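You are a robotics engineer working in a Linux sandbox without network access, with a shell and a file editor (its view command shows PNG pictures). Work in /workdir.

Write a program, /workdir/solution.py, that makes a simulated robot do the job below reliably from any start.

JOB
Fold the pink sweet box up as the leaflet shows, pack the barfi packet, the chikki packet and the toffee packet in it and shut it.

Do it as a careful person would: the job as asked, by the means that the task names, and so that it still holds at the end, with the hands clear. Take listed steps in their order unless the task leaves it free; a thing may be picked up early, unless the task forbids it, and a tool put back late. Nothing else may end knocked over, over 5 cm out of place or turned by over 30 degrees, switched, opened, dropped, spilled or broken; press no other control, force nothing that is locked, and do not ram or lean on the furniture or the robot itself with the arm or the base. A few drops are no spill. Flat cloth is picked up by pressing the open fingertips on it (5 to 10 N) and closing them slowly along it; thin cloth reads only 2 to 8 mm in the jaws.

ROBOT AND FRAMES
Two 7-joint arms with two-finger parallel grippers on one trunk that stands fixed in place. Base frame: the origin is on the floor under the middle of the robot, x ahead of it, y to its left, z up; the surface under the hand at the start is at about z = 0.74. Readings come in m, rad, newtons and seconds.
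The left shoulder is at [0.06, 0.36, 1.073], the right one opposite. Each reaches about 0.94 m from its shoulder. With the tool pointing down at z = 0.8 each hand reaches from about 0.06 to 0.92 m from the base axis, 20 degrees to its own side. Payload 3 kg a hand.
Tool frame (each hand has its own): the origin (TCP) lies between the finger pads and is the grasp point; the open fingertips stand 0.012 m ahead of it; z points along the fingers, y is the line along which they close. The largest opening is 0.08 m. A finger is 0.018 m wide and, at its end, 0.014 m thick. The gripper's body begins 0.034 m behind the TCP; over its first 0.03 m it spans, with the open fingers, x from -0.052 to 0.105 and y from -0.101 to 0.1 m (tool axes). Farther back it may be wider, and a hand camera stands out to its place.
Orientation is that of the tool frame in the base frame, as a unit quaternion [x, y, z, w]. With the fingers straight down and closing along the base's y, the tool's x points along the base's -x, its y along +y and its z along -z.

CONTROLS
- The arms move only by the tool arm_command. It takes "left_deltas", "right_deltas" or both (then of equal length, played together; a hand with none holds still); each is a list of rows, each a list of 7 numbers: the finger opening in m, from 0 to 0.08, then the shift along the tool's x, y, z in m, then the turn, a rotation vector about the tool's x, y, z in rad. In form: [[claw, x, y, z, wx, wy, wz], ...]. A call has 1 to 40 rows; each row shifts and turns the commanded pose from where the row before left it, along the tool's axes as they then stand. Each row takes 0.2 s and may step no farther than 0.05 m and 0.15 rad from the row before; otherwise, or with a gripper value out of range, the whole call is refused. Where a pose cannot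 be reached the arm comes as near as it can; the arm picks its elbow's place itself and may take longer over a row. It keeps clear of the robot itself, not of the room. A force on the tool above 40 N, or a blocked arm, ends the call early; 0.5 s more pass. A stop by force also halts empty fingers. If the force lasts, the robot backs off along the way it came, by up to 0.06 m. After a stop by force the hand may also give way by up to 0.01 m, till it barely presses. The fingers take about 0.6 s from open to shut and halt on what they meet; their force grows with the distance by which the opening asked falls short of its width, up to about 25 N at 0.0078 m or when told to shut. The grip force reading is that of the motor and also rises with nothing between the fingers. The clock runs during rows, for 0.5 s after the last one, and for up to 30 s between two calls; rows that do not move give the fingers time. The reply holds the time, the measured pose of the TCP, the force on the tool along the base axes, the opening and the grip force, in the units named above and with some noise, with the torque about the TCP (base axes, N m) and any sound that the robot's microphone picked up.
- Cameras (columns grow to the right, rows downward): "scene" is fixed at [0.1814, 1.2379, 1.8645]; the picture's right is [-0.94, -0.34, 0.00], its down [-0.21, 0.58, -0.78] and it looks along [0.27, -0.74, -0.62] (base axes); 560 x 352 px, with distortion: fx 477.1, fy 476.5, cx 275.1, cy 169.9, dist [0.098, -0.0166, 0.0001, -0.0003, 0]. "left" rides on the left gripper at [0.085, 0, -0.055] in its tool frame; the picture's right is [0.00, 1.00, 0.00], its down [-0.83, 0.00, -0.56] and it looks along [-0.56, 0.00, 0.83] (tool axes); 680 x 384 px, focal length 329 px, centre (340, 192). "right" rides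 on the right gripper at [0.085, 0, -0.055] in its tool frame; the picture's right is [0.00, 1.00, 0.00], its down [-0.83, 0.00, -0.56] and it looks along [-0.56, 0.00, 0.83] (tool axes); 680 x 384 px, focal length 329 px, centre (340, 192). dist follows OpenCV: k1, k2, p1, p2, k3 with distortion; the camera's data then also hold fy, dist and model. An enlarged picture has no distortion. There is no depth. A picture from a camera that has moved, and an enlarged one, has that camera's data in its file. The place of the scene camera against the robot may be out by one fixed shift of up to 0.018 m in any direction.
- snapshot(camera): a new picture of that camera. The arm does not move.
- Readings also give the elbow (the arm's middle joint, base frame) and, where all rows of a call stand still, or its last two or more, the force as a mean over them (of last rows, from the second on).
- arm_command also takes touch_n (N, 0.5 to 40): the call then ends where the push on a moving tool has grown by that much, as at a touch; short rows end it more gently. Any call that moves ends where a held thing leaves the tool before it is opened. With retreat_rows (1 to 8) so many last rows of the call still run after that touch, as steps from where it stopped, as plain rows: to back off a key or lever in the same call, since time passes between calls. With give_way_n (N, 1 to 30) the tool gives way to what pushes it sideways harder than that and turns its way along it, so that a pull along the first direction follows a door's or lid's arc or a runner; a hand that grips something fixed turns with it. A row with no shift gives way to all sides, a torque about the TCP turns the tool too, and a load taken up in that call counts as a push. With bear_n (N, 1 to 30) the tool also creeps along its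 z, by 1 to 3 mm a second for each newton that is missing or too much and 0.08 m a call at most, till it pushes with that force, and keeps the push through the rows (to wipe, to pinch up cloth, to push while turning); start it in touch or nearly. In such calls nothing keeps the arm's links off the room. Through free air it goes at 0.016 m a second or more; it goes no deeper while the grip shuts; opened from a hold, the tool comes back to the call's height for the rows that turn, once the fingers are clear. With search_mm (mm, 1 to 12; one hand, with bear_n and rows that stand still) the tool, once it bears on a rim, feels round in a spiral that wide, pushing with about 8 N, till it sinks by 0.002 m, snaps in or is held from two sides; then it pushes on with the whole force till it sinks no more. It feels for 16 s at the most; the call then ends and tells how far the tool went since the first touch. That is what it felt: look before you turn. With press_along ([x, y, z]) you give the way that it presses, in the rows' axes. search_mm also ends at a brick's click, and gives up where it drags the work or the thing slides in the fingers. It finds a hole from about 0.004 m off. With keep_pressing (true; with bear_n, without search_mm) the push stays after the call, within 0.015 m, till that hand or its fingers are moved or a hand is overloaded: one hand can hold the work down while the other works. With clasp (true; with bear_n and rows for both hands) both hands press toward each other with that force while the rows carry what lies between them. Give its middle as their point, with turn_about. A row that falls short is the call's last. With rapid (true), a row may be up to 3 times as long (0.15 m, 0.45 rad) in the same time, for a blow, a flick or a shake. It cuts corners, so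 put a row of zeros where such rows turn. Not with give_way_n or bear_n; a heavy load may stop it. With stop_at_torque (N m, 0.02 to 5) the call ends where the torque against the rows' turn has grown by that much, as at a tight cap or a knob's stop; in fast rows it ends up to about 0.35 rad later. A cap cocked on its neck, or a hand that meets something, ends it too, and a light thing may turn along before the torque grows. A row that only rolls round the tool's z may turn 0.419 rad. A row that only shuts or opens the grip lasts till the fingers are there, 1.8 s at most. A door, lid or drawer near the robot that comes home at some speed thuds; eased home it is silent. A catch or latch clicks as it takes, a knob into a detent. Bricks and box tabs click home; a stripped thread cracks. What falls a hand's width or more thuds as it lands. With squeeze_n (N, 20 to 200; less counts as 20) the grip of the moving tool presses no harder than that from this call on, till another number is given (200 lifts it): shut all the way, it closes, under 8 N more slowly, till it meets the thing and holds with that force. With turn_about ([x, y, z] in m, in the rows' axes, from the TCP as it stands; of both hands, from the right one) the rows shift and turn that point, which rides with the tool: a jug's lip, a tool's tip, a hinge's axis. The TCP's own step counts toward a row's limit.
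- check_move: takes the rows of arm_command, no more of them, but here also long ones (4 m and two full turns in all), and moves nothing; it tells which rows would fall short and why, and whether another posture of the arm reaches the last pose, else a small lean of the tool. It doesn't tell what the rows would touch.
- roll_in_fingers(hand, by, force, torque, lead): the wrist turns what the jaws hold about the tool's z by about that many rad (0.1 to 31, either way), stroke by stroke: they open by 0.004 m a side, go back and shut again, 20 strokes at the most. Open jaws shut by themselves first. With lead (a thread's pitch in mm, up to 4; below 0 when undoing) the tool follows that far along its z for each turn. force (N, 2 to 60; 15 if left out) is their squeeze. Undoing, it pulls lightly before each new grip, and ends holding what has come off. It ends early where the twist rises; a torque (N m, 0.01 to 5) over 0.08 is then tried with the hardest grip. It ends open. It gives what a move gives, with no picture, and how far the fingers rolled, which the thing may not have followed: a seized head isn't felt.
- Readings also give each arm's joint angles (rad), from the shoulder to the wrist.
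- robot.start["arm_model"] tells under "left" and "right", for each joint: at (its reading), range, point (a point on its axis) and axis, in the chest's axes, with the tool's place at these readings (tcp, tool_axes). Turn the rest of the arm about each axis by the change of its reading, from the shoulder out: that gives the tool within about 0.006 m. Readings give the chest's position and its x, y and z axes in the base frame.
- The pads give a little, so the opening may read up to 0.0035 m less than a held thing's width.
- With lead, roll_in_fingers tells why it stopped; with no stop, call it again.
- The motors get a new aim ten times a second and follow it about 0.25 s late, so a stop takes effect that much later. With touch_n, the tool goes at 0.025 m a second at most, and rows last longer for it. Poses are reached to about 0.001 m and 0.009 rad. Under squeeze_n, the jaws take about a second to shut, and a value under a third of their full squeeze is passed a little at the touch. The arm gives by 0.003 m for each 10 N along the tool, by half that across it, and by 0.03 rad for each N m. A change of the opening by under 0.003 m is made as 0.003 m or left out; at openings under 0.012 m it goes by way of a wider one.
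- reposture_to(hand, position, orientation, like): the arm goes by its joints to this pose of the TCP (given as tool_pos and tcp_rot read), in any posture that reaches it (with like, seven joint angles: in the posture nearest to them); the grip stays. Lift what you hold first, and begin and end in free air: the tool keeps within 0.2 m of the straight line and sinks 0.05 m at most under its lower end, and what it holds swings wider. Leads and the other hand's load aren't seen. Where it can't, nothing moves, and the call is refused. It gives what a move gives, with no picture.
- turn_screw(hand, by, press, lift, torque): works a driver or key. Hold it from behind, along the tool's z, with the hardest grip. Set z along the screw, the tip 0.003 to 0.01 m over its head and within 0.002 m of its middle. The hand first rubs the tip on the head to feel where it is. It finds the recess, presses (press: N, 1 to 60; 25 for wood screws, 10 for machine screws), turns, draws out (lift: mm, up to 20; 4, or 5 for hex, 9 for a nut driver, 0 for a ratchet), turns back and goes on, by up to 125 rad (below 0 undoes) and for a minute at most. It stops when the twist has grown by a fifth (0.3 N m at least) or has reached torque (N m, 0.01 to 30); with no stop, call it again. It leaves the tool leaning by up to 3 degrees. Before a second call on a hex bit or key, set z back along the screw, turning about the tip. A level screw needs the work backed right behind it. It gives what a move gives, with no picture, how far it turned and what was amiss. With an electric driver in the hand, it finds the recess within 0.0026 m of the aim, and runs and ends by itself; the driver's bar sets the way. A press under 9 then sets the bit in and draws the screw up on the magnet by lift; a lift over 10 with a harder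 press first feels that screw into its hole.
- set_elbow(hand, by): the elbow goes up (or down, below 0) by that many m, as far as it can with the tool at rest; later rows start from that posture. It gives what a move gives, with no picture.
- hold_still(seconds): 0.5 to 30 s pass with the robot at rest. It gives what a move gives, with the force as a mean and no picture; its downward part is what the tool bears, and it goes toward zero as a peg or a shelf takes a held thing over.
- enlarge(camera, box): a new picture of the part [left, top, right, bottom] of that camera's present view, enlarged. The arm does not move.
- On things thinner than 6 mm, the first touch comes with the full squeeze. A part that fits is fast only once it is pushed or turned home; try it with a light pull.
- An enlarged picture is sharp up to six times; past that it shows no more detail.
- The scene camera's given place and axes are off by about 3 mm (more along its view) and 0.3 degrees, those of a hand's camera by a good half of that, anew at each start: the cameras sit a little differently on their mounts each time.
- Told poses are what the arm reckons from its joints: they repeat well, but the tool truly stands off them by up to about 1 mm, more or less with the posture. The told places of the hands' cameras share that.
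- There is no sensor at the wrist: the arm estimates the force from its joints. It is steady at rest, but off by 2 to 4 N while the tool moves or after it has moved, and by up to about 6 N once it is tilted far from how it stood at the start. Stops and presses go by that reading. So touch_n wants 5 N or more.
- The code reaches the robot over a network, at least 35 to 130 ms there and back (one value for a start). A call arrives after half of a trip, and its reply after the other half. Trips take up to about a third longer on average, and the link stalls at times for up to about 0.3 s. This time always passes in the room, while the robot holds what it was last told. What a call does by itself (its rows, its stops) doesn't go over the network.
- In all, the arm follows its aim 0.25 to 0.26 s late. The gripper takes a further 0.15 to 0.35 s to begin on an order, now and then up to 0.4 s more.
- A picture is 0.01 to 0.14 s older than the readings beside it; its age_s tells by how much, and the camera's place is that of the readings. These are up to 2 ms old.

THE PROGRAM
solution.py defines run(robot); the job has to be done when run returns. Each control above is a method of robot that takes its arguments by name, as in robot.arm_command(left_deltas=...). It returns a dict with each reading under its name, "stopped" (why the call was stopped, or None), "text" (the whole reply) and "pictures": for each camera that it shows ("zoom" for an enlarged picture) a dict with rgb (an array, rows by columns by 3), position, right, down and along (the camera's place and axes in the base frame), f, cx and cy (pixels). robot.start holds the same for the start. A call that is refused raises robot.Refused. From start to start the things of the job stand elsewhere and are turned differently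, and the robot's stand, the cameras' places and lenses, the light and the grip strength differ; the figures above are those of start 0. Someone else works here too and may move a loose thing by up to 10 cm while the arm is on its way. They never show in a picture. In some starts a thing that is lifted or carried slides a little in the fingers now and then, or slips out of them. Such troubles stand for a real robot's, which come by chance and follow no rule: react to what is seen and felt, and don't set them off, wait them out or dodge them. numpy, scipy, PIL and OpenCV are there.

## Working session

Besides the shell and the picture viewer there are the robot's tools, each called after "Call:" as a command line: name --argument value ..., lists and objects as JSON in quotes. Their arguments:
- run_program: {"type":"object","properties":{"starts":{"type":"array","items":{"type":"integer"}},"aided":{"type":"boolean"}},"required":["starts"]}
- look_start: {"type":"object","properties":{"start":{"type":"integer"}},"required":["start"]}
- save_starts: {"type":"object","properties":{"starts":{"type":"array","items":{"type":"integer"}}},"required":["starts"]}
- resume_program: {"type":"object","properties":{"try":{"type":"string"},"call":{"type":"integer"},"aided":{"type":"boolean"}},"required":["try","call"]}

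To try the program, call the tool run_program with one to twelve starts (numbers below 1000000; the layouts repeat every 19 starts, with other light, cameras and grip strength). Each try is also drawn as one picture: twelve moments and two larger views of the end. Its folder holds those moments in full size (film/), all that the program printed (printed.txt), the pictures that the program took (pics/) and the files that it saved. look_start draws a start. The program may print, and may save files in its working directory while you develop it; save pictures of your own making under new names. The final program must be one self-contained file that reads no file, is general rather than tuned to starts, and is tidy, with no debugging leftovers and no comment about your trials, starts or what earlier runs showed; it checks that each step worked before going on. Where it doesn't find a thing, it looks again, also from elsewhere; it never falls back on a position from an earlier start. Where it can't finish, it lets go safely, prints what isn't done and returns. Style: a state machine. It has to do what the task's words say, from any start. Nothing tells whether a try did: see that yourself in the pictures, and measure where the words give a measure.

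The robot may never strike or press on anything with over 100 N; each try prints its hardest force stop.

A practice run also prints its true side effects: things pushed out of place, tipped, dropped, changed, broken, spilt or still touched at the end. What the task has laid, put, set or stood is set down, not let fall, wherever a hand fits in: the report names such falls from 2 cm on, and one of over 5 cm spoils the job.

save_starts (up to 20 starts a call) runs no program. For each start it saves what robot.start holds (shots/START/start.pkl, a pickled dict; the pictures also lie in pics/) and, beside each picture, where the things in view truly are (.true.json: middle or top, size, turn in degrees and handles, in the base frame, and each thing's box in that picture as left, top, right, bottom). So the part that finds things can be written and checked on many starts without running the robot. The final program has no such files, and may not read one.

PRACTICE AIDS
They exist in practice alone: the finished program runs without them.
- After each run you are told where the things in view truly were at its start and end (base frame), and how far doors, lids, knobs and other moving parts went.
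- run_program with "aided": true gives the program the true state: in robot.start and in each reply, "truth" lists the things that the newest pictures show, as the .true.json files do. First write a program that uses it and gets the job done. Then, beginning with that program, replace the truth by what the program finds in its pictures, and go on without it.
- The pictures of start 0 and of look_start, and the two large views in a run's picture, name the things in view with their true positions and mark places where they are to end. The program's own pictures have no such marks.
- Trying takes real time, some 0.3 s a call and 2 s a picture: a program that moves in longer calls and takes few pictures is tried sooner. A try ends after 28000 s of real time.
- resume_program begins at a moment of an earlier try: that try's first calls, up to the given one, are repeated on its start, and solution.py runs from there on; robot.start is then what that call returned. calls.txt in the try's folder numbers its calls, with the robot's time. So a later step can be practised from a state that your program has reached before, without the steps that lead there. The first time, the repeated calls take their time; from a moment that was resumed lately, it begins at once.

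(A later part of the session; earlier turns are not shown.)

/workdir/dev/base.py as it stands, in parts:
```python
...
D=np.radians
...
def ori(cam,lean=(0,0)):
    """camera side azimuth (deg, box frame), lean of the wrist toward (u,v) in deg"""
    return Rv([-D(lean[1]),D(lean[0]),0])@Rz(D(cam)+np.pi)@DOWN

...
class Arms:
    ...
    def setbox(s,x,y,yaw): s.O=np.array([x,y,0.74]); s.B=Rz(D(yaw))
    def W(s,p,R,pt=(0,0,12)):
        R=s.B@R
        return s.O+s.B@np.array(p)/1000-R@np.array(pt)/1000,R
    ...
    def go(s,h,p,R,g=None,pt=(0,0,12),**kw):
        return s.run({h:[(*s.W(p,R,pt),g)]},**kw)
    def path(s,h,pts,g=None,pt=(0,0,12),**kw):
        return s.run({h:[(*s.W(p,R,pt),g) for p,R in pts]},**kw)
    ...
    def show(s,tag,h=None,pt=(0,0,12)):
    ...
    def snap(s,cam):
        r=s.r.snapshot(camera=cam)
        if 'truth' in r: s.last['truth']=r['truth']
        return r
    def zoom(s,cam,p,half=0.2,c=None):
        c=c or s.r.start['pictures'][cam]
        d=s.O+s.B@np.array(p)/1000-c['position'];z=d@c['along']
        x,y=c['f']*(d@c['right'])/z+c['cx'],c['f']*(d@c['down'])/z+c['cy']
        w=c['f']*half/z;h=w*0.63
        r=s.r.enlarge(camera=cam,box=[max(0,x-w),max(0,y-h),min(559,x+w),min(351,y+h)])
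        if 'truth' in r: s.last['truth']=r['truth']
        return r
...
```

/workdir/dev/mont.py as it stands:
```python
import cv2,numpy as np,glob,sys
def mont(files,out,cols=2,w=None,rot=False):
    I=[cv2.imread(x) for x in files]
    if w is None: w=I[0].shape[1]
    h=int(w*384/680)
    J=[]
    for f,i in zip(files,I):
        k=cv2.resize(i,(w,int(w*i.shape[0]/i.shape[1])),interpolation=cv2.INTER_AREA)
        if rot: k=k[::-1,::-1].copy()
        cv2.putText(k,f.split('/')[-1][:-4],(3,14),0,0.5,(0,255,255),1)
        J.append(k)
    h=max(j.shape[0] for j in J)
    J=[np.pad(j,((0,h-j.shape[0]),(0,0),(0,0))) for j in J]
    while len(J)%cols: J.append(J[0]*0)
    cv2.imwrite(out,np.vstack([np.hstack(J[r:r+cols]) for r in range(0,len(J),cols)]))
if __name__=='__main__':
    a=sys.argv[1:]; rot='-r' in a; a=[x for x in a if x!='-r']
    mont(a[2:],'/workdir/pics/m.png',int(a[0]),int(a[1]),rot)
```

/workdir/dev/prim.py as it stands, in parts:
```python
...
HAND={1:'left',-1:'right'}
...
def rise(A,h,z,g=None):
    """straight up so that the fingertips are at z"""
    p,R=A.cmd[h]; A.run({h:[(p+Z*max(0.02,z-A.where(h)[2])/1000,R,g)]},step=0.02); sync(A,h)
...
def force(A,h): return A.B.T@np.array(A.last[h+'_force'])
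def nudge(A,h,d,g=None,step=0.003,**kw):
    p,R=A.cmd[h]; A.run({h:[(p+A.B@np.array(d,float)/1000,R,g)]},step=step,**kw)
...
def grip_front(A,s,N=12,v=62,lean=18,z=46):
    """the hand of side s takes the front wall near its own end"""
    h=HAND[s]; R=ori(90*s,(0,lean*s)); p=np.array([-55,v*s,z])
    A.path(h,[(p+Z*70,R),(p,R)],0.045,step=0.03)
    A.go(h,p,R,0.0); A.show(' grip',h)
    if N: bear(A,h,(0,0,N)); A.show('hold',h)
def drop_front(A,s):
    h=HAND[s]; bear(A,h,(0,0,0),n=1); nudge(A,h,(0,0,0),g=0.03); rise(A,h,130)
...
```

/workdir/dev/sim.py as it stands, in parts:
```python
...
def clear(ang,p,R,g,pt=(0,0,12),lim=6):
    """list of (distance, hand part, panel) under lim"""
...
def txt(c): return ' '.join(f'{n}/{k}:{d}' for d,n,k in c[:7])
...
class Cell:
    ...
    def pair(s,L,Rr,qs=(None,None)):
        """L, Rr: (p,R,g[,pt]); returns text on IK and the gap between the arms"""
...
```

```bash
cd /workdir; d=$(ls -d runs/*|tail -1); grep -v 'stopped in row' $d/log.txt; ls $d/pics
```

```text
 seat74 t=299.5 r [ -2.7 -87.5  75.4] F[0.2 0.8 4.9] g0.0 e[0 0 0] B=85.1 F=89.4 L=1.1 lbe=84.6 lfe=85.9 rbe=89.5 rfe=89.5 ri=101.0 ro=89.7 rt=78.3 rw=1.3 box[ 0 -1  1] 0 0
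  >> heard: click, click
 seat72 t=300.2 r [ -2.8 -87.3  74.5] F[-0.9 -0.6  8. ] g0.0 e[0 0 0] B=86.2 F=89.4 L=1.1 lbe=84.6 lfe=85.9 rbe=89.5 rfe=89.5 ri=97.8 ro=89.7 rt=81.6 rw=1.3 box[ 0 -1  1] 0 0 heard:click, click
 off t=301.3 r [ -3.2 -88.2 107.5] F[0.8 1.9 0. ] g0.0 e[0 0 0] B=87.9 F=89.5 L=1.0 lbe=84.6 lfe=85.9 rbe=89.5 rfe=89.5 ri=97.8 ro=89.7 rt=81.6 rw=1.3 box[ 0 -1  2] 0 0
swap t=309.7 B=87.9 F=89.7 L=1.0 T=0.7 lbe=84.6 lfe=85.9 rbe=89.5 ri=97.8 ro=89.7 rt=81.6 rw=1.3 box[-1  0  1] 0 0
 grip t=312.8 r [-55.  -61.5  45.9] F[0.3 0.  1.8] g3.0 e[0 0 0] B=88.0 F=89.8 L=1.0 T=0.7 lbe=84.6 lfe=85.8 rbe=89.5 ri=97.8 ro=89.7 rt=81.6 rw=1.3 box[0 0 2] 0 0
hold t=314.5 r [-55.1 -61.3  45.9] F[ 0.9  0.5 10.1] g3.0 e[0 0 0] B=88.0 F=89.9 L=1.0 T=0.7 lbe=84.6 lfe=85.8 rbe=89.5 ri=97.8 ro=89.7 rt=81.6 rw=1.3 box[0 0 2] 0 0
 table t=320.0 l [  1.2 244.1   0.5] F[0.3 4.1 4.1] g64.5 e[0 0 0] B=88.0 F=89.9 L=1.0 T=0.7 lbe=84.6 lfe=85.8 rbe=89.5 ri=97.8 ro=89.7 rt=81.6 rw=1.3 box[0 0 2] 0 0
 level t=320.8 l [  1.2 243.9   0.5] F[0.6 0.8 0.4] g65.0 e[0 0 0] B=88.0 F=89.9 L=1.0 T=0.7 lbe=84.6 lfe=85.8 rbe=89.5 ri=97.8 ro=89.7 rt=81.6 rw=1.3 box[0 0 2] 0 0
 in t=322.8 l [  1.3 238.    1.1] F[ 1.5  6.5 -0.1] g63.5 e[0 0 0] B=88.0 F=89.9 L=1.0 T=0.7 lbe=84.6 lfe=85.8 rbe=89.5 ri=97.8 ro=89.7 rt=81.6 rw=1.3 box[ 0 -1  2] 0 0
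 up t=326.5 l [  0.6 204.3  68.4] F[0.7 3.4 1.8] g64.5 e[0 0 0] B=88.0 F=89.9 L=1.0 T=0.7 lbe=84.6 lfe=85.8 li=16.7 lo=3.3 lt=39.2 rbe=89.5 ri=97.8 ro=89.7 rt=81.6 rw=1.3 box[ 0 -2  1] 0 0
 rel t=328.1 l [  1.  232.8  73.5] F[ 2.5 -0.9 -1.3] g65.0 e[0 0 0] B=88.0 F=89.8 L=1.0 T=0.7 lbe=84.6 lfe=85.8 li=2.6 lt=14.4 rbe=89.5 ri=97.8 ro=89.7 rt=81.6 rw=1.3 box[ 0 -2  2] 0 0
 lifted t=328.1 l [  1.  278.8  73.3] F[ 2.5 -0.9 -1.3] g65.0 e[0 0 0] B=88.0 F=89.8 L=1.0 T=0.7 lbe=84.6 lfe=85.8 li=2.6 lt=14.4 ri=97.8 ro=89.7 rt=81.6 rw=1.3 box[ 0 -2  1] 0 0
 up t=332.5 l [  0.3 231.9  29.7] F[0.1 1.8 0.2] g64.8 e[0 0 0] B=88.0 F=89.8 L=1.0 T=0.7 lbe=84.6 lfe=85.8 li=5.3 lo=2.0 lt=19.4 ri=97.8 ro=89.7 rt=81.6 rw=1.3 box[ 0 -2  2] 0 0
 roll t=337.8 l [ -3.8 131.7  74.5] F[ 0.6  3.4 -0.5] g65.0 e[0 0 0] B=88.0 F=89.8 L=1.0 T=0.7 lbe=84.6 lfe=85.8 li=15.4 lo=43.2 lt=72.6 ri=97.8 ro=89.7 rt=81.6 rw=1.3 box[ 0 -1  1] 0 0
 roll t=340.0 l [-4.5 74.5 69.3] F[ 0.8  1.8 -1.4] g65.3 e[0 0 0] B=88.0 F=89.8 L=1.0 T=0.7 lbe=89.0 lfe=89.1 li=9.6 lo=85.1 lt=65.7 ri=97.8 ro=89.7 rt=81.6 rw=1.3 box[ 0 -1  1] 0 0
 roll t=342.6 l [-3.5 83.4 38.1] F[ 1.6 -1.7  2.5] g26.0 e[0 0 0] B=88.1 F=89.8 L=1.0 T=0.7 lbe=89.4 lfe=89.4 li=59.3 lo=89.1 lt=98.2 ri=97.8 ro=89.7 rt=81.6 rw=1.3 box[ 0 -1  1] 0 0
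 low t=343.9 l [-4.3 81.4 27.9] F[-0.3  1.6  1.6] g30.5 e[0 0 0] B=88.1 F=89.8 L=1.0 T=0.7 lbe=89.4 lfe=89.4 li=59.7 lo=89.1 lt=97.9 ri=97.8 ro=89.7 rt=81.6 rw=1.3 box[-1 -1  1] 0 0
 shut t=345.9 l [-4.5 85.5 29.2] F[-1.3  0.9  5.9] g16.8 e[-1  0  0] B=88.1 F=89.7 L=1.0 T=0.7 lbe=89.8 lfe=89.8 li=93.2 lo=90.2 lt=76.4 ri=97.8 ro=89.7 rt=81.6 rw=1.3 box[-1 -1  1] 0 0
 lam4 t=348.0 l [-4.6 89.8 29.4] F[ 0.3 -5.  -1.6] g9.7 e[1 0 0] B=87.6 F=89.3 L=0.8 T=0.7 lbe=89.5 lfe=89.5 li=103.7 lo=89.8 lt=76.5 ri=97.8 ro=89.7 rt=81.6 rw=1.3 box[0 0 2] 0 0
  >> heard: click, click
 lam0 t=350.0 l [-4.5 90.4 29.2] F[-1.2  1.   7.2] g9.5 e[0 0 0] B=88.9 F=89.4 L=0.8 T=0.7 lbe=89.5 lfe=89.5 li=100.1 lo=90.0 lt=80.2 ri=97.8 ro=89.7 rt=81.6 rw=1.3 box[0 0 1] 0 0
 open t=352.8 l [-4.1 89.3 29.3] F[ 1.4  0.3 -0.5] g24.5 e[0 0 0] B=89.2 F=89.6 L=0.8 T=0.7 lbe=89.5 lfe=89.5 li=98.6 lo=89.7 lt=80.7 ri=97.8 ro=89.7 rt=81.6 rw=1.3 box[0 0 2] 0 0
 off t=354.4 l [ -4.8  88.6 109.8] F[0.6 1.4 0.2] g24.5 e[0 0 0] B=89.2 F=89.6 L=0.8 T=0.7 lbe=89.5 lfe=89.5 li=98.6 lo=89.7 lt=80.7 ri=97.8 ro=89.7 rt=81.6 rw=1.3 box[0 0 2] 0 0
 seat74 t=357.8 l [-2.5 88.1 75.4] F[-1.2 -0.2  2.7] g0.0 e[0 0 0] B=89.2 F=89.6 L=0.8 T=0.7 lbe=89.5 lfe=89.5 li=98.6 lo=89.7 lt=80.7 ri=97.8 ro=89.7 rt=81.6 rw=1.3 box[0 0 1] 0 0
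 seat72 t=358.6 l [-2.4 87.9 75.2] F[-2.1  1.   6.8] g0.0 e[0 0 0] B=89.3 F=89.6 L=0.8 T=0.7 lbe=89.5 lfe=89.5 li=98.6 lo=89.8 lt=80.7 ri=97.8 ro=89.7 rt=81.6 rw=1.3 box[0 0 1] 0 0
 seat70 t=359.4 l [-2.2 87.1 74.5] F[-4.4  1.1 11.6] g0.0 e[0 0 0] B=89.3 F=89.6 L=0.8 T=0.7 lbe=89.8 lfe=89.8 li=97.4 lo=90.3 lt=82.0 ri=97.8 ro=89.7 rt=81.6 rw=1.3 box[0 0 1] 0 0
 seat68 t=360.1 l [-2.2 87.3 74.1] F[-4.2  0.9 15.8] g0.0 e[0 0 0] B=89.3 F=89.6 L=0.8 T=0.7 lbe=89.5 lfe=89.5 li=92.1 lo=89.9 lt=87.3 ri=97.8 ro=89.7 rt=81.6 rw=1.3 box[0 0 1] 0 0
 seat66 t=360.9 l [-2.3 87.3 73.9] F[-5.4  1.  18.5] g0.0 e[0 0 0] B=89.3 F=89.6 L=0.8 T=0.7 lbe=89.5 lfe=89.5 li=90.9 lo=90.0 lt=89.4 ri=97.8 ro=89.7 rt=81.6 rw=1.3 box[0 0 1] 0 0
 off t=362.0 l [ -2.5  88.1 101.7] F[-0.2  1.3  0.5] g0.0 e[0 0 0] B=89.3 F=89.6 L=0.8 T=0.7 lbe=89.5 lfe=89.5 li=90.2 lo=89.6 lt=89.2 ri=97.8 ro=89.7 rt=81.6 rw=1.3 box[0 0 1] 0 0
200_left.json
200_left.png
207_scene.json
207_scene.png
208_right.json
208_right.png
221_left.json
221_left.png
246_right.json
246_right.png
248_left.json
248_left.png
253_scene.json
253_scene.png
```

```bash
cd /workdir; d=runs/031_start0/pics; python dev/mont.py 2 680 $d/200_left.png $d/208_right.png $d/221_left.png $d/246_right.png $d/248_left.png $d/253_scene.png; tail -5 runs/031_start0/calls.txt
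```

```text
205 363.1 s arm_command
206 364.3 s arm_command
207 365.8 s arm_command
208 369.0 s arm_command
209 369.1 s snapshot
```

View /workdir/pics/m.png

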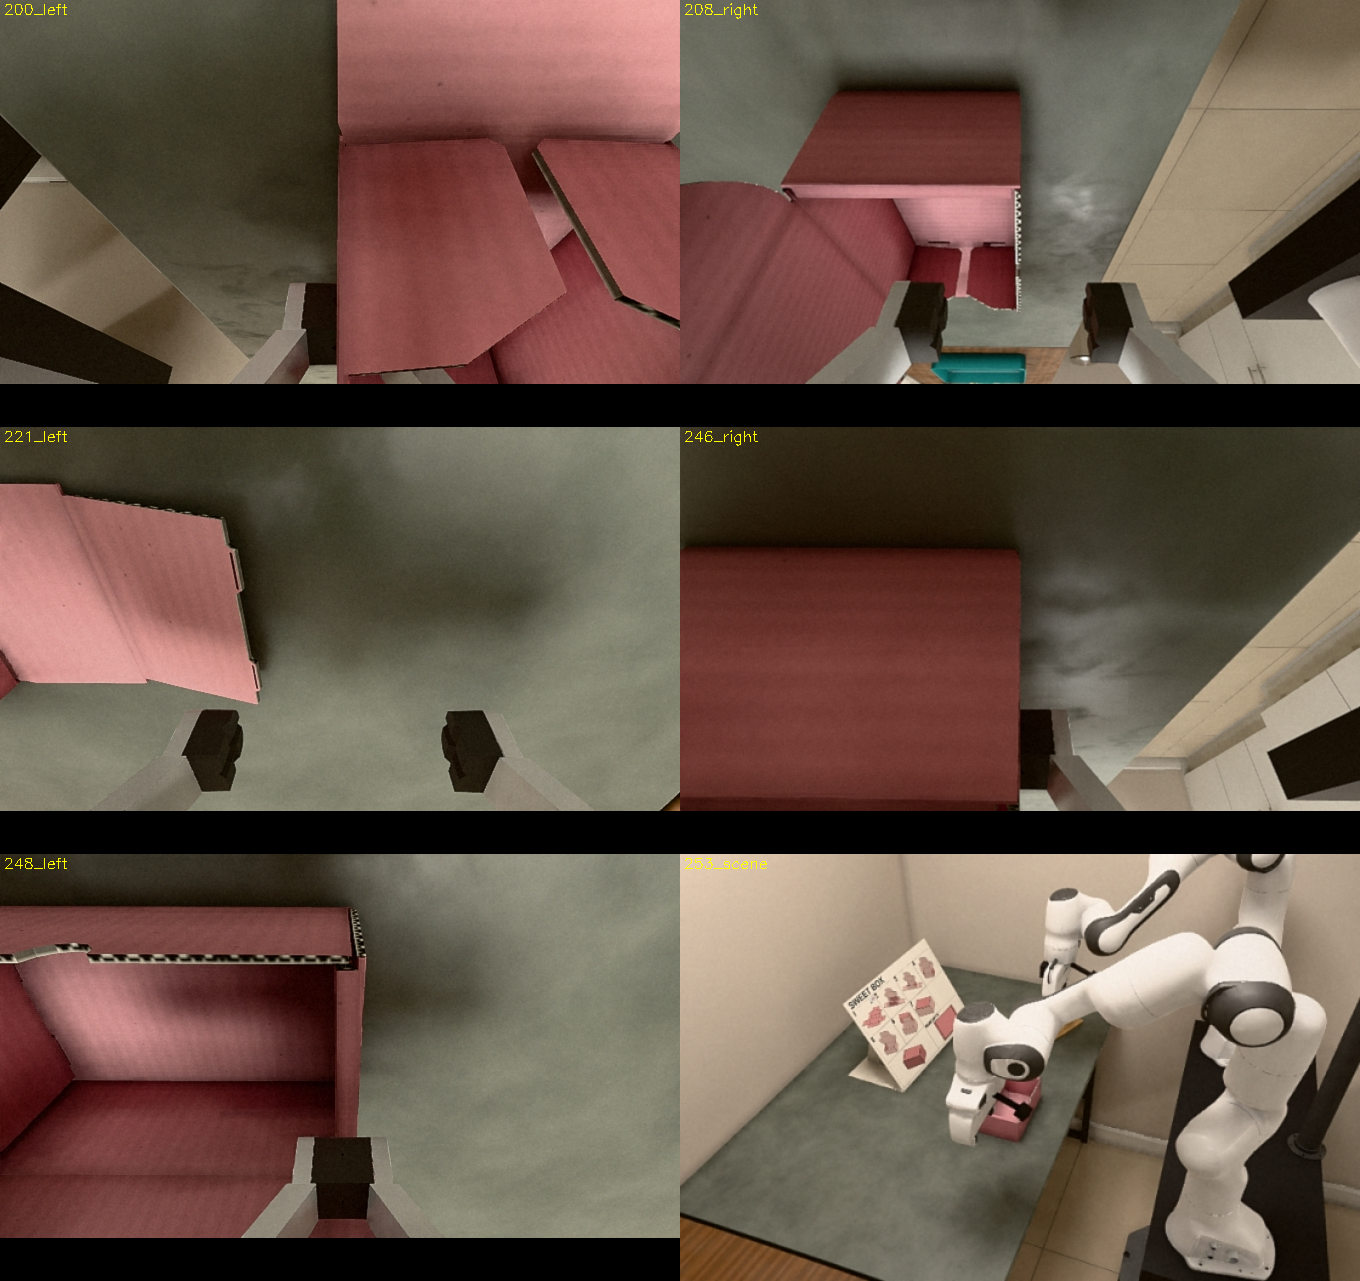

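```bash
cd /workdir; sed -n 196,206p runs/031_start0/calls.txt; python - <<'E'
import json
for t in json.load(open('shots/0/pics/000_scene.true.json')) if isinstance(json.load(open('shots/0/pics/000_scene.true.json')),list) else json.load(open('shots/0/pics/000_scene.true.json'))['things']:
    if 'packet' in t['name'] or 'inside' in t['name'] or t['name'].endswith('lid'): print(t)
E
sed -i 's/c=c or s.r.start\[.pictures.\]\[cam\]/c=c or s.r.snapshot(camera=cam)["pictures"][cam]/' dev/base.py
cat >> dev/prim.py <<'E'
def open_lid(A,top=110,v=25):
    h='left'; R=ori(180); pt=(-9,0,12.6); r=135
    at=lambda a:(54+r*np.sin(D(a))-1.4*np.cos(D(a)),v,72.4+r*np.cos(D(a))+1.4*np.sin(D(a)))
    A.path(h,[((-20,90,200),R),((20,v+10,215),R),((40,v,208),R)],0.0,pt=pt)
    for a in list(range(20,top,20))+[top]:
        A.path(h,[(at(a-10),R),(at(a),R)],pt=pt,step=0.015); A.snap('scene'); A.show(f' lid{a}',h,pt)
        if np.abs(force(A,h)).max()>9: break
    A.last=A.r.hold_still(seconds=4)
    A.path(h,[(at(b),R) for b in range(a-10,-1,-10)],pt=pt,step=0.025); A.snap('scene'); A.show(' off',h,pt)
E
cat > dev/p1.py <<'E'
def run(robot):
    A=Arms(robot); A.setbox(0.585,0.15,0); A.grip['left']=0; A.grip['right']=0
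    open_lid(A)
    drop_front(A,-1); A.run({'left':[(*A.W((-50,300,250),ori(180)),0.08)],'right':[(*A.W((-50,-250,250),ori(180)),0.08)]}); A.zoom('scene',(20,0,70),0.25); A.show('end')
E
cat dev/base.py dev/prim.py dev/p1.py > solution.py
```

```text
196 356.9 s arm_command
197 357.8 s arm_command
198 358.6 s arm_command
199 359.4 s arm_command
200 360.1 s arm_command
201 360.9 s arm_command
202 362.0 s arm_command
203 362.1 s snapshot
204 362.1 s snapshot
205 363.1 s arm_command
206 364.3 s arm_command
{'name': 'barfi packet', 'centre': [0.665, -0.184, 0.758], 'size': [0.105, 0.054, 0.016], 'yaw': 156.0, 'tilt': 0, 'foot_top_z': [0.75, 0.766], 'box': [269, 140, 297, 161]}
{'name': 'pink sweet box inside', 'top': [0.573, 0.141, 0.743], 'size': [0.142, 0.081], 'yaw': -101.0}
{'name': 'chikki packet', 'centre': [0.631, -0.262, 0.758], 'size': [0.11, 0.046, 0.016], 'yaw': 156.0, 'tilt': 0, 'foot_top_z': [0.75, 0.766], 'box': [283, 132, 312, 151]}
{'name': 'toffee packet', 'centre': [0.596, -0.34, 0.758], 'size': [0.095, 0.05, 0.016], 'yaw': 156.0, 'tilt': 0, 'foot_top_z': [0.75, 0.766], 'box': [299, 125, 324, 141]}
{'name': 'pink sweet box lid', 'centre': [0.744, 0.109, 0.741], 'moves': 'turns', 'axis': [-0.18, -0.98, 0.0], 'pivot': [0.692, 0.119, 0.741], 'now': -0.0, 'shut_open': [90.0, 0.0], 'box': [208, 178, 259, 215]}
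```

Call:
resume_program --try "031_start0" --call 202 --aided true

```text
start 0: the program ran to its end; ended at 387 s after 22 calls; force stops 0; side effects: none; picture: runs/032_start0/film.png
truly, at the start (base frame, m): pink sweet box middle [0.569, 0.142, 0.741], turned -101.0 degrees; barfi packet middle [0.665, -0.184, 0.758], turned 156.0 degrees; pink sweet box inside top [0.573, 0.141, 0.743], turned -101.0 degrees; chikki packet middle [0.631, -0.262, 0.758], turned 156.0 degrees; toffee packet middle [0.596, -0.34, 0.758], turned 156.0 degrees; pink sweet box back wall middle [0.657, 0.125, 0.741], turned to -0.0 degrees (shut 90.0, open 0.0); pink sweet box left back ear middle [0.677, 0.237, 0.741], turned to 0.0 degrees (shut 90.0, open 0.0); pink sweet box left outer wall middle [0.593, 0.269, 0.741], turned to -0.0 degrees (shut 90.0, open 0.0); pink sweet box lid middle [0.744, 0.109, 0.741], turned to -0.0 degrees (shut 90.0, open 0.0); pink sweet box left lid wing middle [0.763, 0.215, 0.741], turned to 0.0 degrees (shut 90.0, open 0.0); pink sweet box left wall top middle [0.6, 0.307, 0.741], turned to 0.0 degrees (shut 90.0, open 0.0); pink sweet box front wall middle [0.481, 0.158, 0.741], turned to 0.0 degrees (shut 90.0, open 0.0); pink sweet box right back ear middle [0.635, 0.014, 0.741], turned to 0.0 degrees (shut 90.0, open 0.0); pink sweet box left front ear middle [0.504, 0.27, 0.741], turned to -0.0 degrees (shut 90.0, open 0.0); pink sweet box left inner wall middle [0.607, 0.344, 0.741], turned to 0.0 degrees (shut 90.0, open 0.0); pink sweet box right outer wall middle [0.545, 0.015, 0.741], turned to -0.0 degrees (shut 90.0, open 0.0)
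truly, at the end (base frame, m): pink sweet box middle [0.584, 0.149, 0.741], turned -90.0 degrees; barfi packet middle [0.665, -0.184, 0.758], turned 156.0 degrees; pink sweet box inside top [0.588, 0.149, 0.743], turned -90.0 degrees; chikki packet middle [0.63, -0.262, 0.758], turned 156.0 degrees; toffee packet middle [0.596, -0.339, 0.758], turned 156.0 degrees; pink sweet box right wall top middle [0.584, 0.059, 0.813], turned to 81.6 degrees (shut 90.0, open 0.0); pink sweet box right lid wing middle [0.688, 0.041, 0.831], turned to 1.3 degrees (shut 90.0, open 0.0); pink sweet box right outer wall middle [0.584, 0.056, 0.777], turned to 89.7 degrees (shut 90.0, open 0.0); pink sweet box right inner wall middle [0.584, 0.063, 0.779], turned to 97.8 degrees (shut 90.0, open 0.0); pink sweet box right back ear middle [0.615, 0.059, 0.776], turned to 89.5 degrees (shut 90.0, open 0.0); pink sweet box left wall top middle [0.584, 0.239, 0.813], turned to 89.2 degrees (shut 90.0, open 0.0); pink sweet box left lid wing middle [0.689, 0.257, 0.83], turned to -1.3 degrees (shut 90.0, open 0.0); pink sweet box left outer wall middle [0.584, 0.243, 0.777], turned to 89.6 degrees (shut 90.0, open 0.0); pink sweet box left front ear middle [0.554, 0.239, 0.776], turned to 89.5 degrees (shut 90.0, open 0.0); pink sweet box left inner wall middle [0.584, 0.236, 0.778], turned to 90.2 degrees (shut 90.0, open 0.0); sweets board middle [0.63, -0.262, 0.745], turned 156.0 degrees
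truly, parts that move: pink sweet box back wall turns from 90 (shut) to 0 (open) degrees: -0 at the start, -0 to 89.3 on the way, 89 at the end; pink sweet box left back ear turns from 90 (shut) to 0 (open) degrees: 0 at the start, 0 to 89.8 on the way, 89.5 at the end; pink sweet box left outer wall turns from 90 (shut) to 0 (open) degrees: -0 at the start, -0 to 90.3 on the way, 89.6 at the end; pink sweet box lid turns from 90 (shut) to 0 (open) degrees: -0 at the start, -111.2 to 1.1 on the way, -68.5 at the end; pink sweet box left lid wing turns from 90 (shut) to 0 (open) degrees: 0 at the start, -1.3 to 0 on the way, -1.3 at the end; pink sweet box left wall top turns from 90 (shut) to 0 (open) degrees: 0 at the start, 0 to 98.2 on the way, 89.2 at the end; pink sweet box front wall turns from 90 (shut) to 0 (open) degrees: 0 at the start, 0 to 89.9 on the way, 89.8 at the end; pink sweet box right back ear turns from 90 (shut) to 0 (open) degrees: 0 at the start, 0 to 89.5 on the way, 89.5 at the end
```

```bash
cd /workdir; d=$(ls -d runs/*|tail -1); grep -v 'stopped in row' $d/log.txt; ls $d/pics
```

```text
 lid20 t=365.5 l [ 97.7  24.1 199.6] F[-1.6  0.9  0.4] g0.0 e[0 0 0] B=86.2 F=89.7 L=-13.3 T=-1.9 lfe=89.5 lw=-1.3 rbe=89.5 rfe=89.5 ri=97.8 ro=89.7 rt=81.6 rw=1.3 box[ 0 -1  2] 0 0
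 lid40 t=366.9 l [138.8  24.1 177. ] F[-1.2  0.8  1.5] g0.0 e[0 0 0] B=85.5 F=89.7 L=-32.8 T=-2.3 lfe=89.5 lw=-1.3 rbe=89.5 rfe=89.5 ri=97.8 ro=89.7 rt=81.6 rw=1.3 box[ 0 -1  2] 0 0
 lid60 t=368.4 l [169.2  24.7 141.7] F[-0.1  0.5  0.8] g0.0 e[0 0 0] B=86.2 F=89.6 L=-54.3 T=-2.3 lfe=89.5 lw=-1.3 rbe=89.5 rfe=89.5 ri=97.8 ro=89.7 rt=81.6 rw=1.3 box[ 0 -1  1] 0 0
 lid80 t=369.8 l [185.5  24.   97.5] F[-0.6  2.1  0.2] g0.0 e[0 0 0] B=87.0 F=89.6 L=-76.1 T=-2.3 lfe=89.5 lw=-1.3 rbe=89.5 rfe=89.5 ri=97.8 ro=89.7 rt=81.6 rw=1.3 box[ 0 -1  1] 0 0
 lid100 t=371.2 l [186.6  24.6  50.6] F[ 1.  -0.6  1.4] g0.0 e[0 0 0] B=87.4 F=89.6 L=-99.0 T=-2.3 lbe=89.5 lfe=89.5 lw=-1.3 rbe=89.5 rfe=89.5 ri=97.8 ro=89.7 rt=81.6 rw=1.3 box[ 0 -1  1] 0 0
 lid110 t=372.4 l [180.9  24.2  27.4] F[2.  2.1 2.8] g0.0 e[0 0 0] B=87.8 F=89.6 L=-111.2 T=-2.3 lbe=89.5 lfe=89.5 lw=-1.3 rbe=89.5 rfe=89.5 ri=97.8 ro=89.7 rt=81.6 rw=1.3 box[ 0 -1  1] 0 0
 off t=379.9 l [ 51.7  24.9 207.6] F[1.9 0.8 0.8] g0.0 e[0 0 0] B=88.9 F=89.7 L=-68.5 lfe=89.5 lt=89.2 lw=-1.3 rbe=89.5 rfe=89.5 ri=97.8 ro=89.7 rt=81.6 rw=1.3 box[ 0 -1  2] 0 0
end t=386.8 B=89.0 F=89.8 L=-68.5 lbe=89.5 lfe=89.5 lo=89.6 lt=89.2 lw=-1.3 rbe=89.5 rfe=89.5 ri=97.8 ro=89.7 rt=81.6 box[-1 -1  1] 0 0
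251_scene.json
251_scene.png
253_scene.json
253_scene.png
255_scene.json
255_scene.png
257_scene.json
257_scene.png
259_scene.json
259_scene.png
261_scene.json
261_scene.png
264_scene.json
264_scene.png
269_scene.json
269_scene.png
270_zoom.json
270_zoom.png
```

View /workdir/runs/032_start0/pics/270_zoom.png

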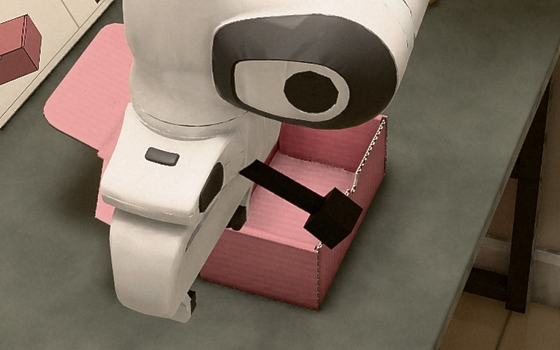

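View /workdir/pics/leaf.png

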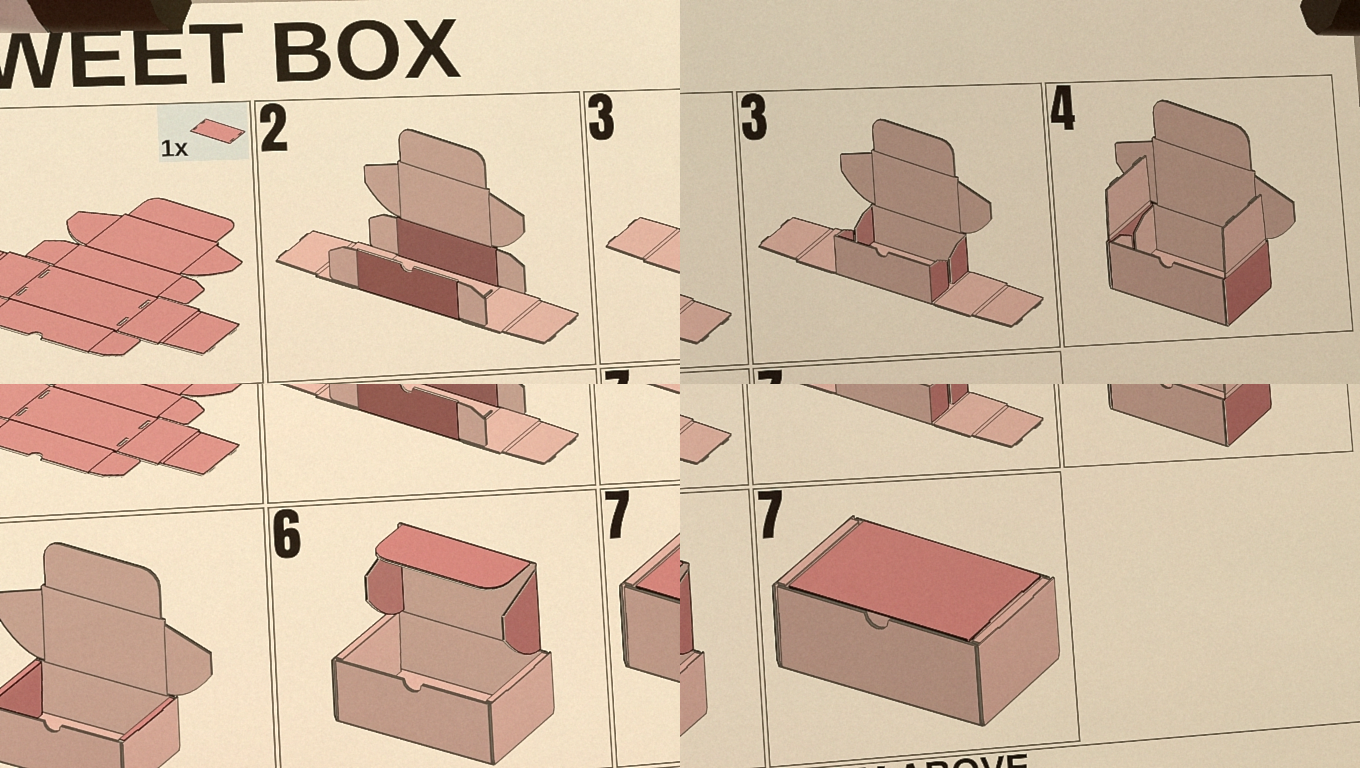

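```bash
cd /workdir; cat > dev/t1.py <<'E'
from sim import *
TR=dict(F=90,B=89.5,lfe=90,rfe=90,lbe=90,rbe=90,lo=90,lt=90,li=90,ro=90,rt=90,ri=90)
C=Cell(0.585,0.15,0)
for s in (1,-1):
  R=ori(90*s,(0,80*s)); ys=-np.sign(R[0,1])
  hold=((-55,-62,46),ori(-90,(0,-18)),3) if s>0 else ((-55,25,46),ori(90,(0,8)),3)
  base=dict(TR); 
  if s<0: base['lw']=94
  print('holder',txt([c for c in clear(base,*hold,lim=10) if c[2]!='F']))
  for w,e,g in ((0,45,80),(30,45,80),(60,47,80),(90,50,80),(120,40,70),(140,39,45),(156,39,19)):
    ang=dict(base); ang['lw' if s>0 else 'rw']=w
    p=(54-e*np.sin(D(w))+1.4*np.cos(D(w)),s*(82.2+e*np.cos(D(w))+1.4*np.sin(D(w))+1.5),133); pt=(0,ys*(g/2+(13.5 if w<=90 else 0)),12.6)
    me=(p,R,g,pt)
    print(s,w,np.round(p),txt(clear(ang,p,R,g,pt,lim=10)),'|',C.pair(me,hold) if s>0 else C.pair(hold,me))
print('flap')
hold=((-55,25,46),ori(90,(0,8)),3)
for L,lean in ((0,0),(-30,0),(-60,0),(-90,5),(-108,10),(-108,20),(-108,28)):
    T=-L+lean; ang=dict(TR,lw=94,rw=94,L=L,T=T)
    p=at(ang,'T',229.7+32,-25); R=ori(-90,(-lean,0))
    print(L,T,np.round(p),txt([c for c in clear(ang,p,R,3,lim=10) if not(c[2]=='T' and c[1][:3] in('tip','sha'))]),C.pair(hold,(p,R,3)))
E
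cd dev; python t1.py
```

```text
holder shank2-/ri:3.2 shank2-/rt:3.2 shank2+/rt:4.1 shank-/ri:4.8 shank-/rt:5.4 shank+/rt:6.1 body/rw:6.3
1 0 [ 55. 129. 133.] tip-/lw:-1.2 shank-/lw:0.2 | l:err0 s595 j2=46 low110 r:err0 s530 j6=53 low133 gap178(hand/hand)
1 30 [ 33. 123. 133.] tip-/lw:0.1 shank-/lw:4.2 | l:err0 s573 j2=49 low110 r:err0 s530 j6=53 low133 gap166(hand/hand)
1 60 [ 14. 108. 133.] tip-/lw:-0.2 | l:err0 s554 j2=51 low110 r:err0 s530 j6=53 low133 gap145(hand/hand)
1 90 [  4.  85. 133.] tip-/lw:0.2 | l:err0 s541 j2=51 low110 r:err0 s530 j6=53 low133 gap120(hand/hand)
1 120 [ 19.  65. 133.] tip-/lw:1.0 | l:err0 s536 j2=52 low110 r:err0 s530 j6=53 low133 gap102(hand/hand)
1 140 [ 28.  55. 133.] tip-/lw:1.0 | l:err0 s532 j2=52 low110 r:err0 s530 j6=53 low133 gap97(hand/hand)
1 156 [ 37.  49. 133.] tip+/L:-0.8 shank+/L:1.2 shank2+/L:1.2 shank2+/lw:1.2 tip-/lw:1.2 shank+/lw:3.0 tip+/lw:5.2 | l:err0 s528 j2=52 low110 r:err0 s530 j6=53 low133 gap97(hand/hand)
holder body2/lw:4.8 body/L:6.4 body2/L:6.5
-1 0 [  55. -129.  133.] tip+/rw:-1.2 shank+/rw:0.2 | l:err0 s416 j4=37 low139 r:err0 s609 j2=43 low110 gap130(hand/hand)
-1 30 [  33. -123.  133.] tip+/rw:-0.5 shank+/rw:4.2 | l:err0 s416 j4=37 low139 r:err0 s593 j2=45 low110 gap124(hand/hand)
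-1 60 [  14. -108.  133.] tip+/rw:0.1 | l:err0 s416 j4=37 low139 r:err0 s582 j2=46 low110 gap102(hand/hand)
-1 90 [  4. -85. 133.] tip+/rw:0.2 | l:err0 s416 j4=37 low139 r:err0 s583 j2=46 low110 gap77(hand/hand)
-1 120 [ 19. -65. 133.] tip+/rw:0.7 | l:err0 s416 j4=37 low139 r:err0 s588 j2=45 low110 gap61(hand/hand)
-1 140 [ 28. -55. 133.] tip+/rw:1.3 | l:err0 s416 j4=37 low139 r:err0 s589 j2=45 low110 gap57(hand/hand)
-1 156 [ 37. -49. 133.] tip-/L:-0.8 shank-/L:1.2 shank2-/L:1.2 shank2-/rw:1.2 tip+/rw:1.6 shank-/rw:3.0 tip-/rw:5.2 | l:err0 s416 j4=37 low139 r:err0 s589 j2=45 low110 gap51(hand/hand)
flap
0 0 [ 56. -25. 209.]  l:err0 s416 j4=37 low139 r:err0 s676 j2=53 low268 gap-3(arm/hand)
-30 30 [108. -25. 195.]  l:err0 s416 j4=37 low139 r:err0 s714 j4=35 low268 gap25(arm/hand)
-60 60 [146. -25. 156.]  l:err0 s416 j4=37 low139 r:err20 s717 j4=30 low249 gap45(hand/hand)
-90 95 [157. -25. 103.]  l:err0 s416 j4=37 low139 r:err13 s716 j2=28 low197 gap10(hand/hand)
-108 118 [149. -25.  71.]  l:err0 s416 j4=37 low139 r:err0 s715 j2=26 low163 gap1(hand/hand)
-108 128 [143. -25.  69.]  l:err0 s416 j4=37 low139 r:err0 s688 j2=36 low155 gap-0(hand/hand)
-108 136 [139. -25.  68.] body/B:0.7 body/L:0.7 tip+/L:9.5 l:err0 s416 j4=37 low139 r:err0 s671 j2=39 low145 gap-0(hand/hand)
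```

```bash
cd /workdir; python - <<'E'
s=open('dev/prim.py').read()
i=s.index('def open_lid')
s=s[:i]+'''def wing(A,s,top=156,z=133):
    h=HAND[s]; R=ori(90*s,(0,80*s)); ys=-np.sign(R[0,1])
    def pose(w,e,g,du=0):
        p=(54-e*np.sin(D(w))+1.4*np.cos(D(w))+du,s*(83.6+e*np.cos(D(w))+1.4*np.sin(D(w))),z)
        return (*A.W(p,R,(0,ys*(g/2+(13.5 if w<=90 else 0)),12.6)),g/1000)
    p,Rw,g=pose(0,45,60,14); v=A.B@[0,s,0]
    A.run({h:[(*A.W((20,190*s,170),ori(90*s,(0,40*s))),0.06),(p+v*0.04,Rw,g),(p,Rw,g)]},step=0.03); A.snap(h); A.show(' behind',h)
    for W in ([(0,45,60),(15,45,60,-3),(30,45,60,-5)],[(45,46,60,-5),(60,47,60,-4)],[(75,49,60,-2),(90,50,60)],[(105,38,60),(120,40,60)],[(130,39,52),(140,39,40),(148,39,29),(top,39,2.8+39*np.sin(D(top)))]):
        A.run({h:[pose(*w) for w in W]},step=0.006); A.show(f' w{W[-1][0]}',h)
    A.last=A.r.hold_still(seconds=6); A.snap(h); A.show(' dwell',h)
    p,Rw,g=pose(95,38,60)
    A.run({h:[pose(140,39,40),pose(120,40,60),(p,Rw,g),(p+v*0.07,Rw,g),(*A.W((20,190*s,170),ori(90*s,(0,40*s))),0.06)]},step=0.02); A.snap(h); A.show(' off',h)
def flap(A,v=38,back=108,lean=22):
    h='left'
    def at(L,lam,e=32):
        c=np.array([54+104.7*np.sin(D(L))-e*np.sin(D(lam)),v,72.4+104.7*np.cos(D(L))+e*np.cos(D(lam))])
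        return c,ori(90,(-lam,0))
    p,R=at(0,0); A.path(h,[((20,150,270),R),(p+Z*60,R),(p,R)],0.05,step=0.03); A.go(h,p,R,0.0); A.show(' grip',h)
    for W in ([(10,0),(20,0),(30,0)],[(40,0),(50,0),(60,0)],[(70,0),(80,0),(90,0)],[(100,lean/3),(back,lean*0.7),(back,lean)]):
        A.path(h,[at(*w) for w in W],step=0.012); A.show(f' L{W[-1][0]}',h)
    A.last=A.r.hold_still(seconds=6); A.snap(h); A.show(' dwell',h)
    A.path(h,[at(*w) for w in ((100,10),(90,3),(80,0),(70,0))],step=0.012); A.show(' back',h)
    nudge(A,h,(0,0,0),g=0.04); rise(A,h,220); A.snap(h); A.show(' off',h)
'''
open('dev/prim.py','w').write(s)
E
cat > dev/p1.py <<'E'
def run(robot):
    A=Arms(robot); A.setbox(0.5845,0.149,0); A.grip['left']=0; A.grip['right']=0
    A.go('left',(-20,150,140),ori(150))
    wing(A,1)
    A.go('left',(-70,130,190),ori(90,(0,8)))
    drop_front(A,-1); A.go('right',(-70,-170,170),ori(-90,(0,-18)))
    A.go('left',(-65,25,180),ori(90,(0,8)))
    grip_front(A,1,v=25,lean=8)
    wing(A,-1)
    A.go('right',(-70,-150,190),ori(-90,(0,-8)))
    drop_front(A,1); A.path('left',[((-65,25,190),ori(90,(0,8))),((-65,170,200),ori(90,(0,8)))])
    A.go('right',(-65,-33,180),ori(-90,(0,-8)))
    grip_front(A,-1,v=33,lean=8)
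    flap(A)
    A.go('left',(0,300,280),ori(120))
    drop_front(A,-1); A.go('right',(-60,-40,200),ori(-90)); A.go('right',(-50,-250,250),ori(180)); A.zoom('scene',(20,0,70),0.25); A.show('end')
E
cat dev/base.py dev/prim.py dev/p1.py > solution.py
```

```text
(no output)
```

Call:
resume_program --try "031_start0" --call 202 --aided true

```text
start 0: the program ran to its end; ended at 461 s after 63 calls; force stops 0; side effects: none; picture: runs/033_start0/film.png
truly, at the start (base frame, m): pink sweet box middle [0.569, 0.142, 0.741], turned -101.0 degrees; barfi packet middle [0.665, -0.184, 0.758], turned 156.0 degrees; pink sweet box inside top [0.573, 0.141, 0.743], turned -101.0 degrees; chikki packet middle [0.631, -0.262, 0.758], turned 156.0 degrees; toffee packet middle [0.596, -0.34, 0.758], turned 156.0 degrees; pink sweet box back wall middle [0.657, 0.125, 0.741], turned to -0.0 degrees (shut 90.0, open 0.0); pink sweet box left back ear middle [0.677, 0.237, 0.741], turned to 0.0 degrees (shut 90.0, open 0.0); pink sweet box left outer wall middle [0.593, 0.269, 0.741], turned to -0.0 degrees (shut 90.0, open 0.0); pink sweet box lid middle [0.744, 0.109, 0.741], turned to -0.0 degrees (shut 90.0, open 0.0); pink sweet box left lid wing middle [0.763, 0.215, 0.741], turned to 0.0 degrees (shut 90.0, open 0.0); pink sweet box left wall top middle [0.6, 0.307, 0.741], turned to 0.0 degrees (shut 90.0, open 0.0); pink sweet box front wall middle [0.481, 0.158, 0.741], turned to 0.0 degrees (shut 90.0, open 0.0); pink sweet box right back ear middle [0.635, 0.014, 0.741], turned to 0.0 degrees (shut 90.0, open 0.0); pink sweet box left front ear middle [0.504, 0.27, 0.741], turned to -0.0 degrees (shut 90.0, open 0.0); pink sweet box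 left inner wall middle [0.607, 0.344, 0.741], turned to 0.0 degrees (shut 90.0, open 0.0); pink sweet box right outer wall middle [0.545, 0.015, 0.741], turned to -0.0 degrees (shut 90.0, open 0.0)
truly, at the end (base frame, m): pink sweet box middle [0.585, 0.147, 0.741], turned -90.0 degrees; barfi packet middle [0.665, -0.184, 0.758], turned 156.0 degrees; pink sweet box inside top [0.589, 0.147, 0.743], turned -90.0 degrees; chikki packet middle [0.63, -0.262, 0.758], turned 156.0 degrees; toffee packet middle [0.596, -0.339, 0.758], turned 156.0 degrees; pink sweet box right wall top middle [0.585, 0.057, 0.813], turned to 81.6 degrees (shut 90.0, open 0.0); pink sweet box right lid wing middle [0.685, 0.039, 0.834], turned to 1.2 degrees (shut 90.0, open 0.0); pink sweet box right outer wall middle [0.585, 0.054, 0.777], turned to 89.7 degrees (shut 90.0, open 0.0); pink sweet box right inner wall middle [0.585, 0.061, 0.779], turned to 97.8 degrees (shut 90.0, open 0.0); pink sweet box left lid wing middle [0.675, 0.229, 0.858], turned to 91.1 degrees (shut 90.0, open 0.0); pink sweet box left wall top middle [0.585, 0.237, 0.813], turned to 89.2 degrees (shut 90.0, open 0.0); sweets board middle [0.63, -0.262, 0.745], turned 156.0 degrees; pink sweet box left outer wall middle [0.585, 0.241, 0.777], turned to 89.6 degrees (shut 90.0, open 0.0); pink sweet box left inner wall middle [0.585, 0.234, 0.778], turned to 90.2 degrees (shut 90.0, open 0.0); pink sweet box left back ear middle [0.615, 0.237, 0.775], turned to 89.5 degrees (shut 90.0, open 0.0); pink sweet box front wall middle [0.531, 0.147, 0.777], turned to 90.0 degrees (shut 90.0, open 0.0)
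truly, parts that move: pink sweet box back wall turns from 90 (shut) to 0 (open) degrees: -0 at the start, -0 to 91.1 on the way, 90.5 at the end; pink sweet box left back ear turns from 90 (shut) to 0 (open) degrees: 0 at the start, 0 to 89.5 on the way, 89.5 at the end; pink sweet box left outer wall turns from 90 (shut) to 0 (open) degrees: -0 at the start, -0 to 89.6 on the way, 89.6 at the end; pink sweet box lid turns from 90 (shut) to 0 (open) degrees: -0 at the start, -107.8 to 3.2 on the way, -66.7 at the end; pink sweet box left lid wing turns from 90 (shut) to 0 (open) degrees: 0 at the start, -1.3 to 154.8 on the way, 91.1 at the end; pink sweet box left wall top turns from 90 (shut) to 0 (open) degrees: 0 at the start, 0 to 89.2 on the way, 89.2 at the end; pink sweet box front wall turns from 90 (shut) to 0 (open) degrees: 0 at the start, 0 to 91.1 on the way, 90 at the end; pink sweet box right back ear turns from 90 (shut) to 0 (open) degrees: 0 at the start, 0 to 89.5 on the way, 89.5 at the end
```

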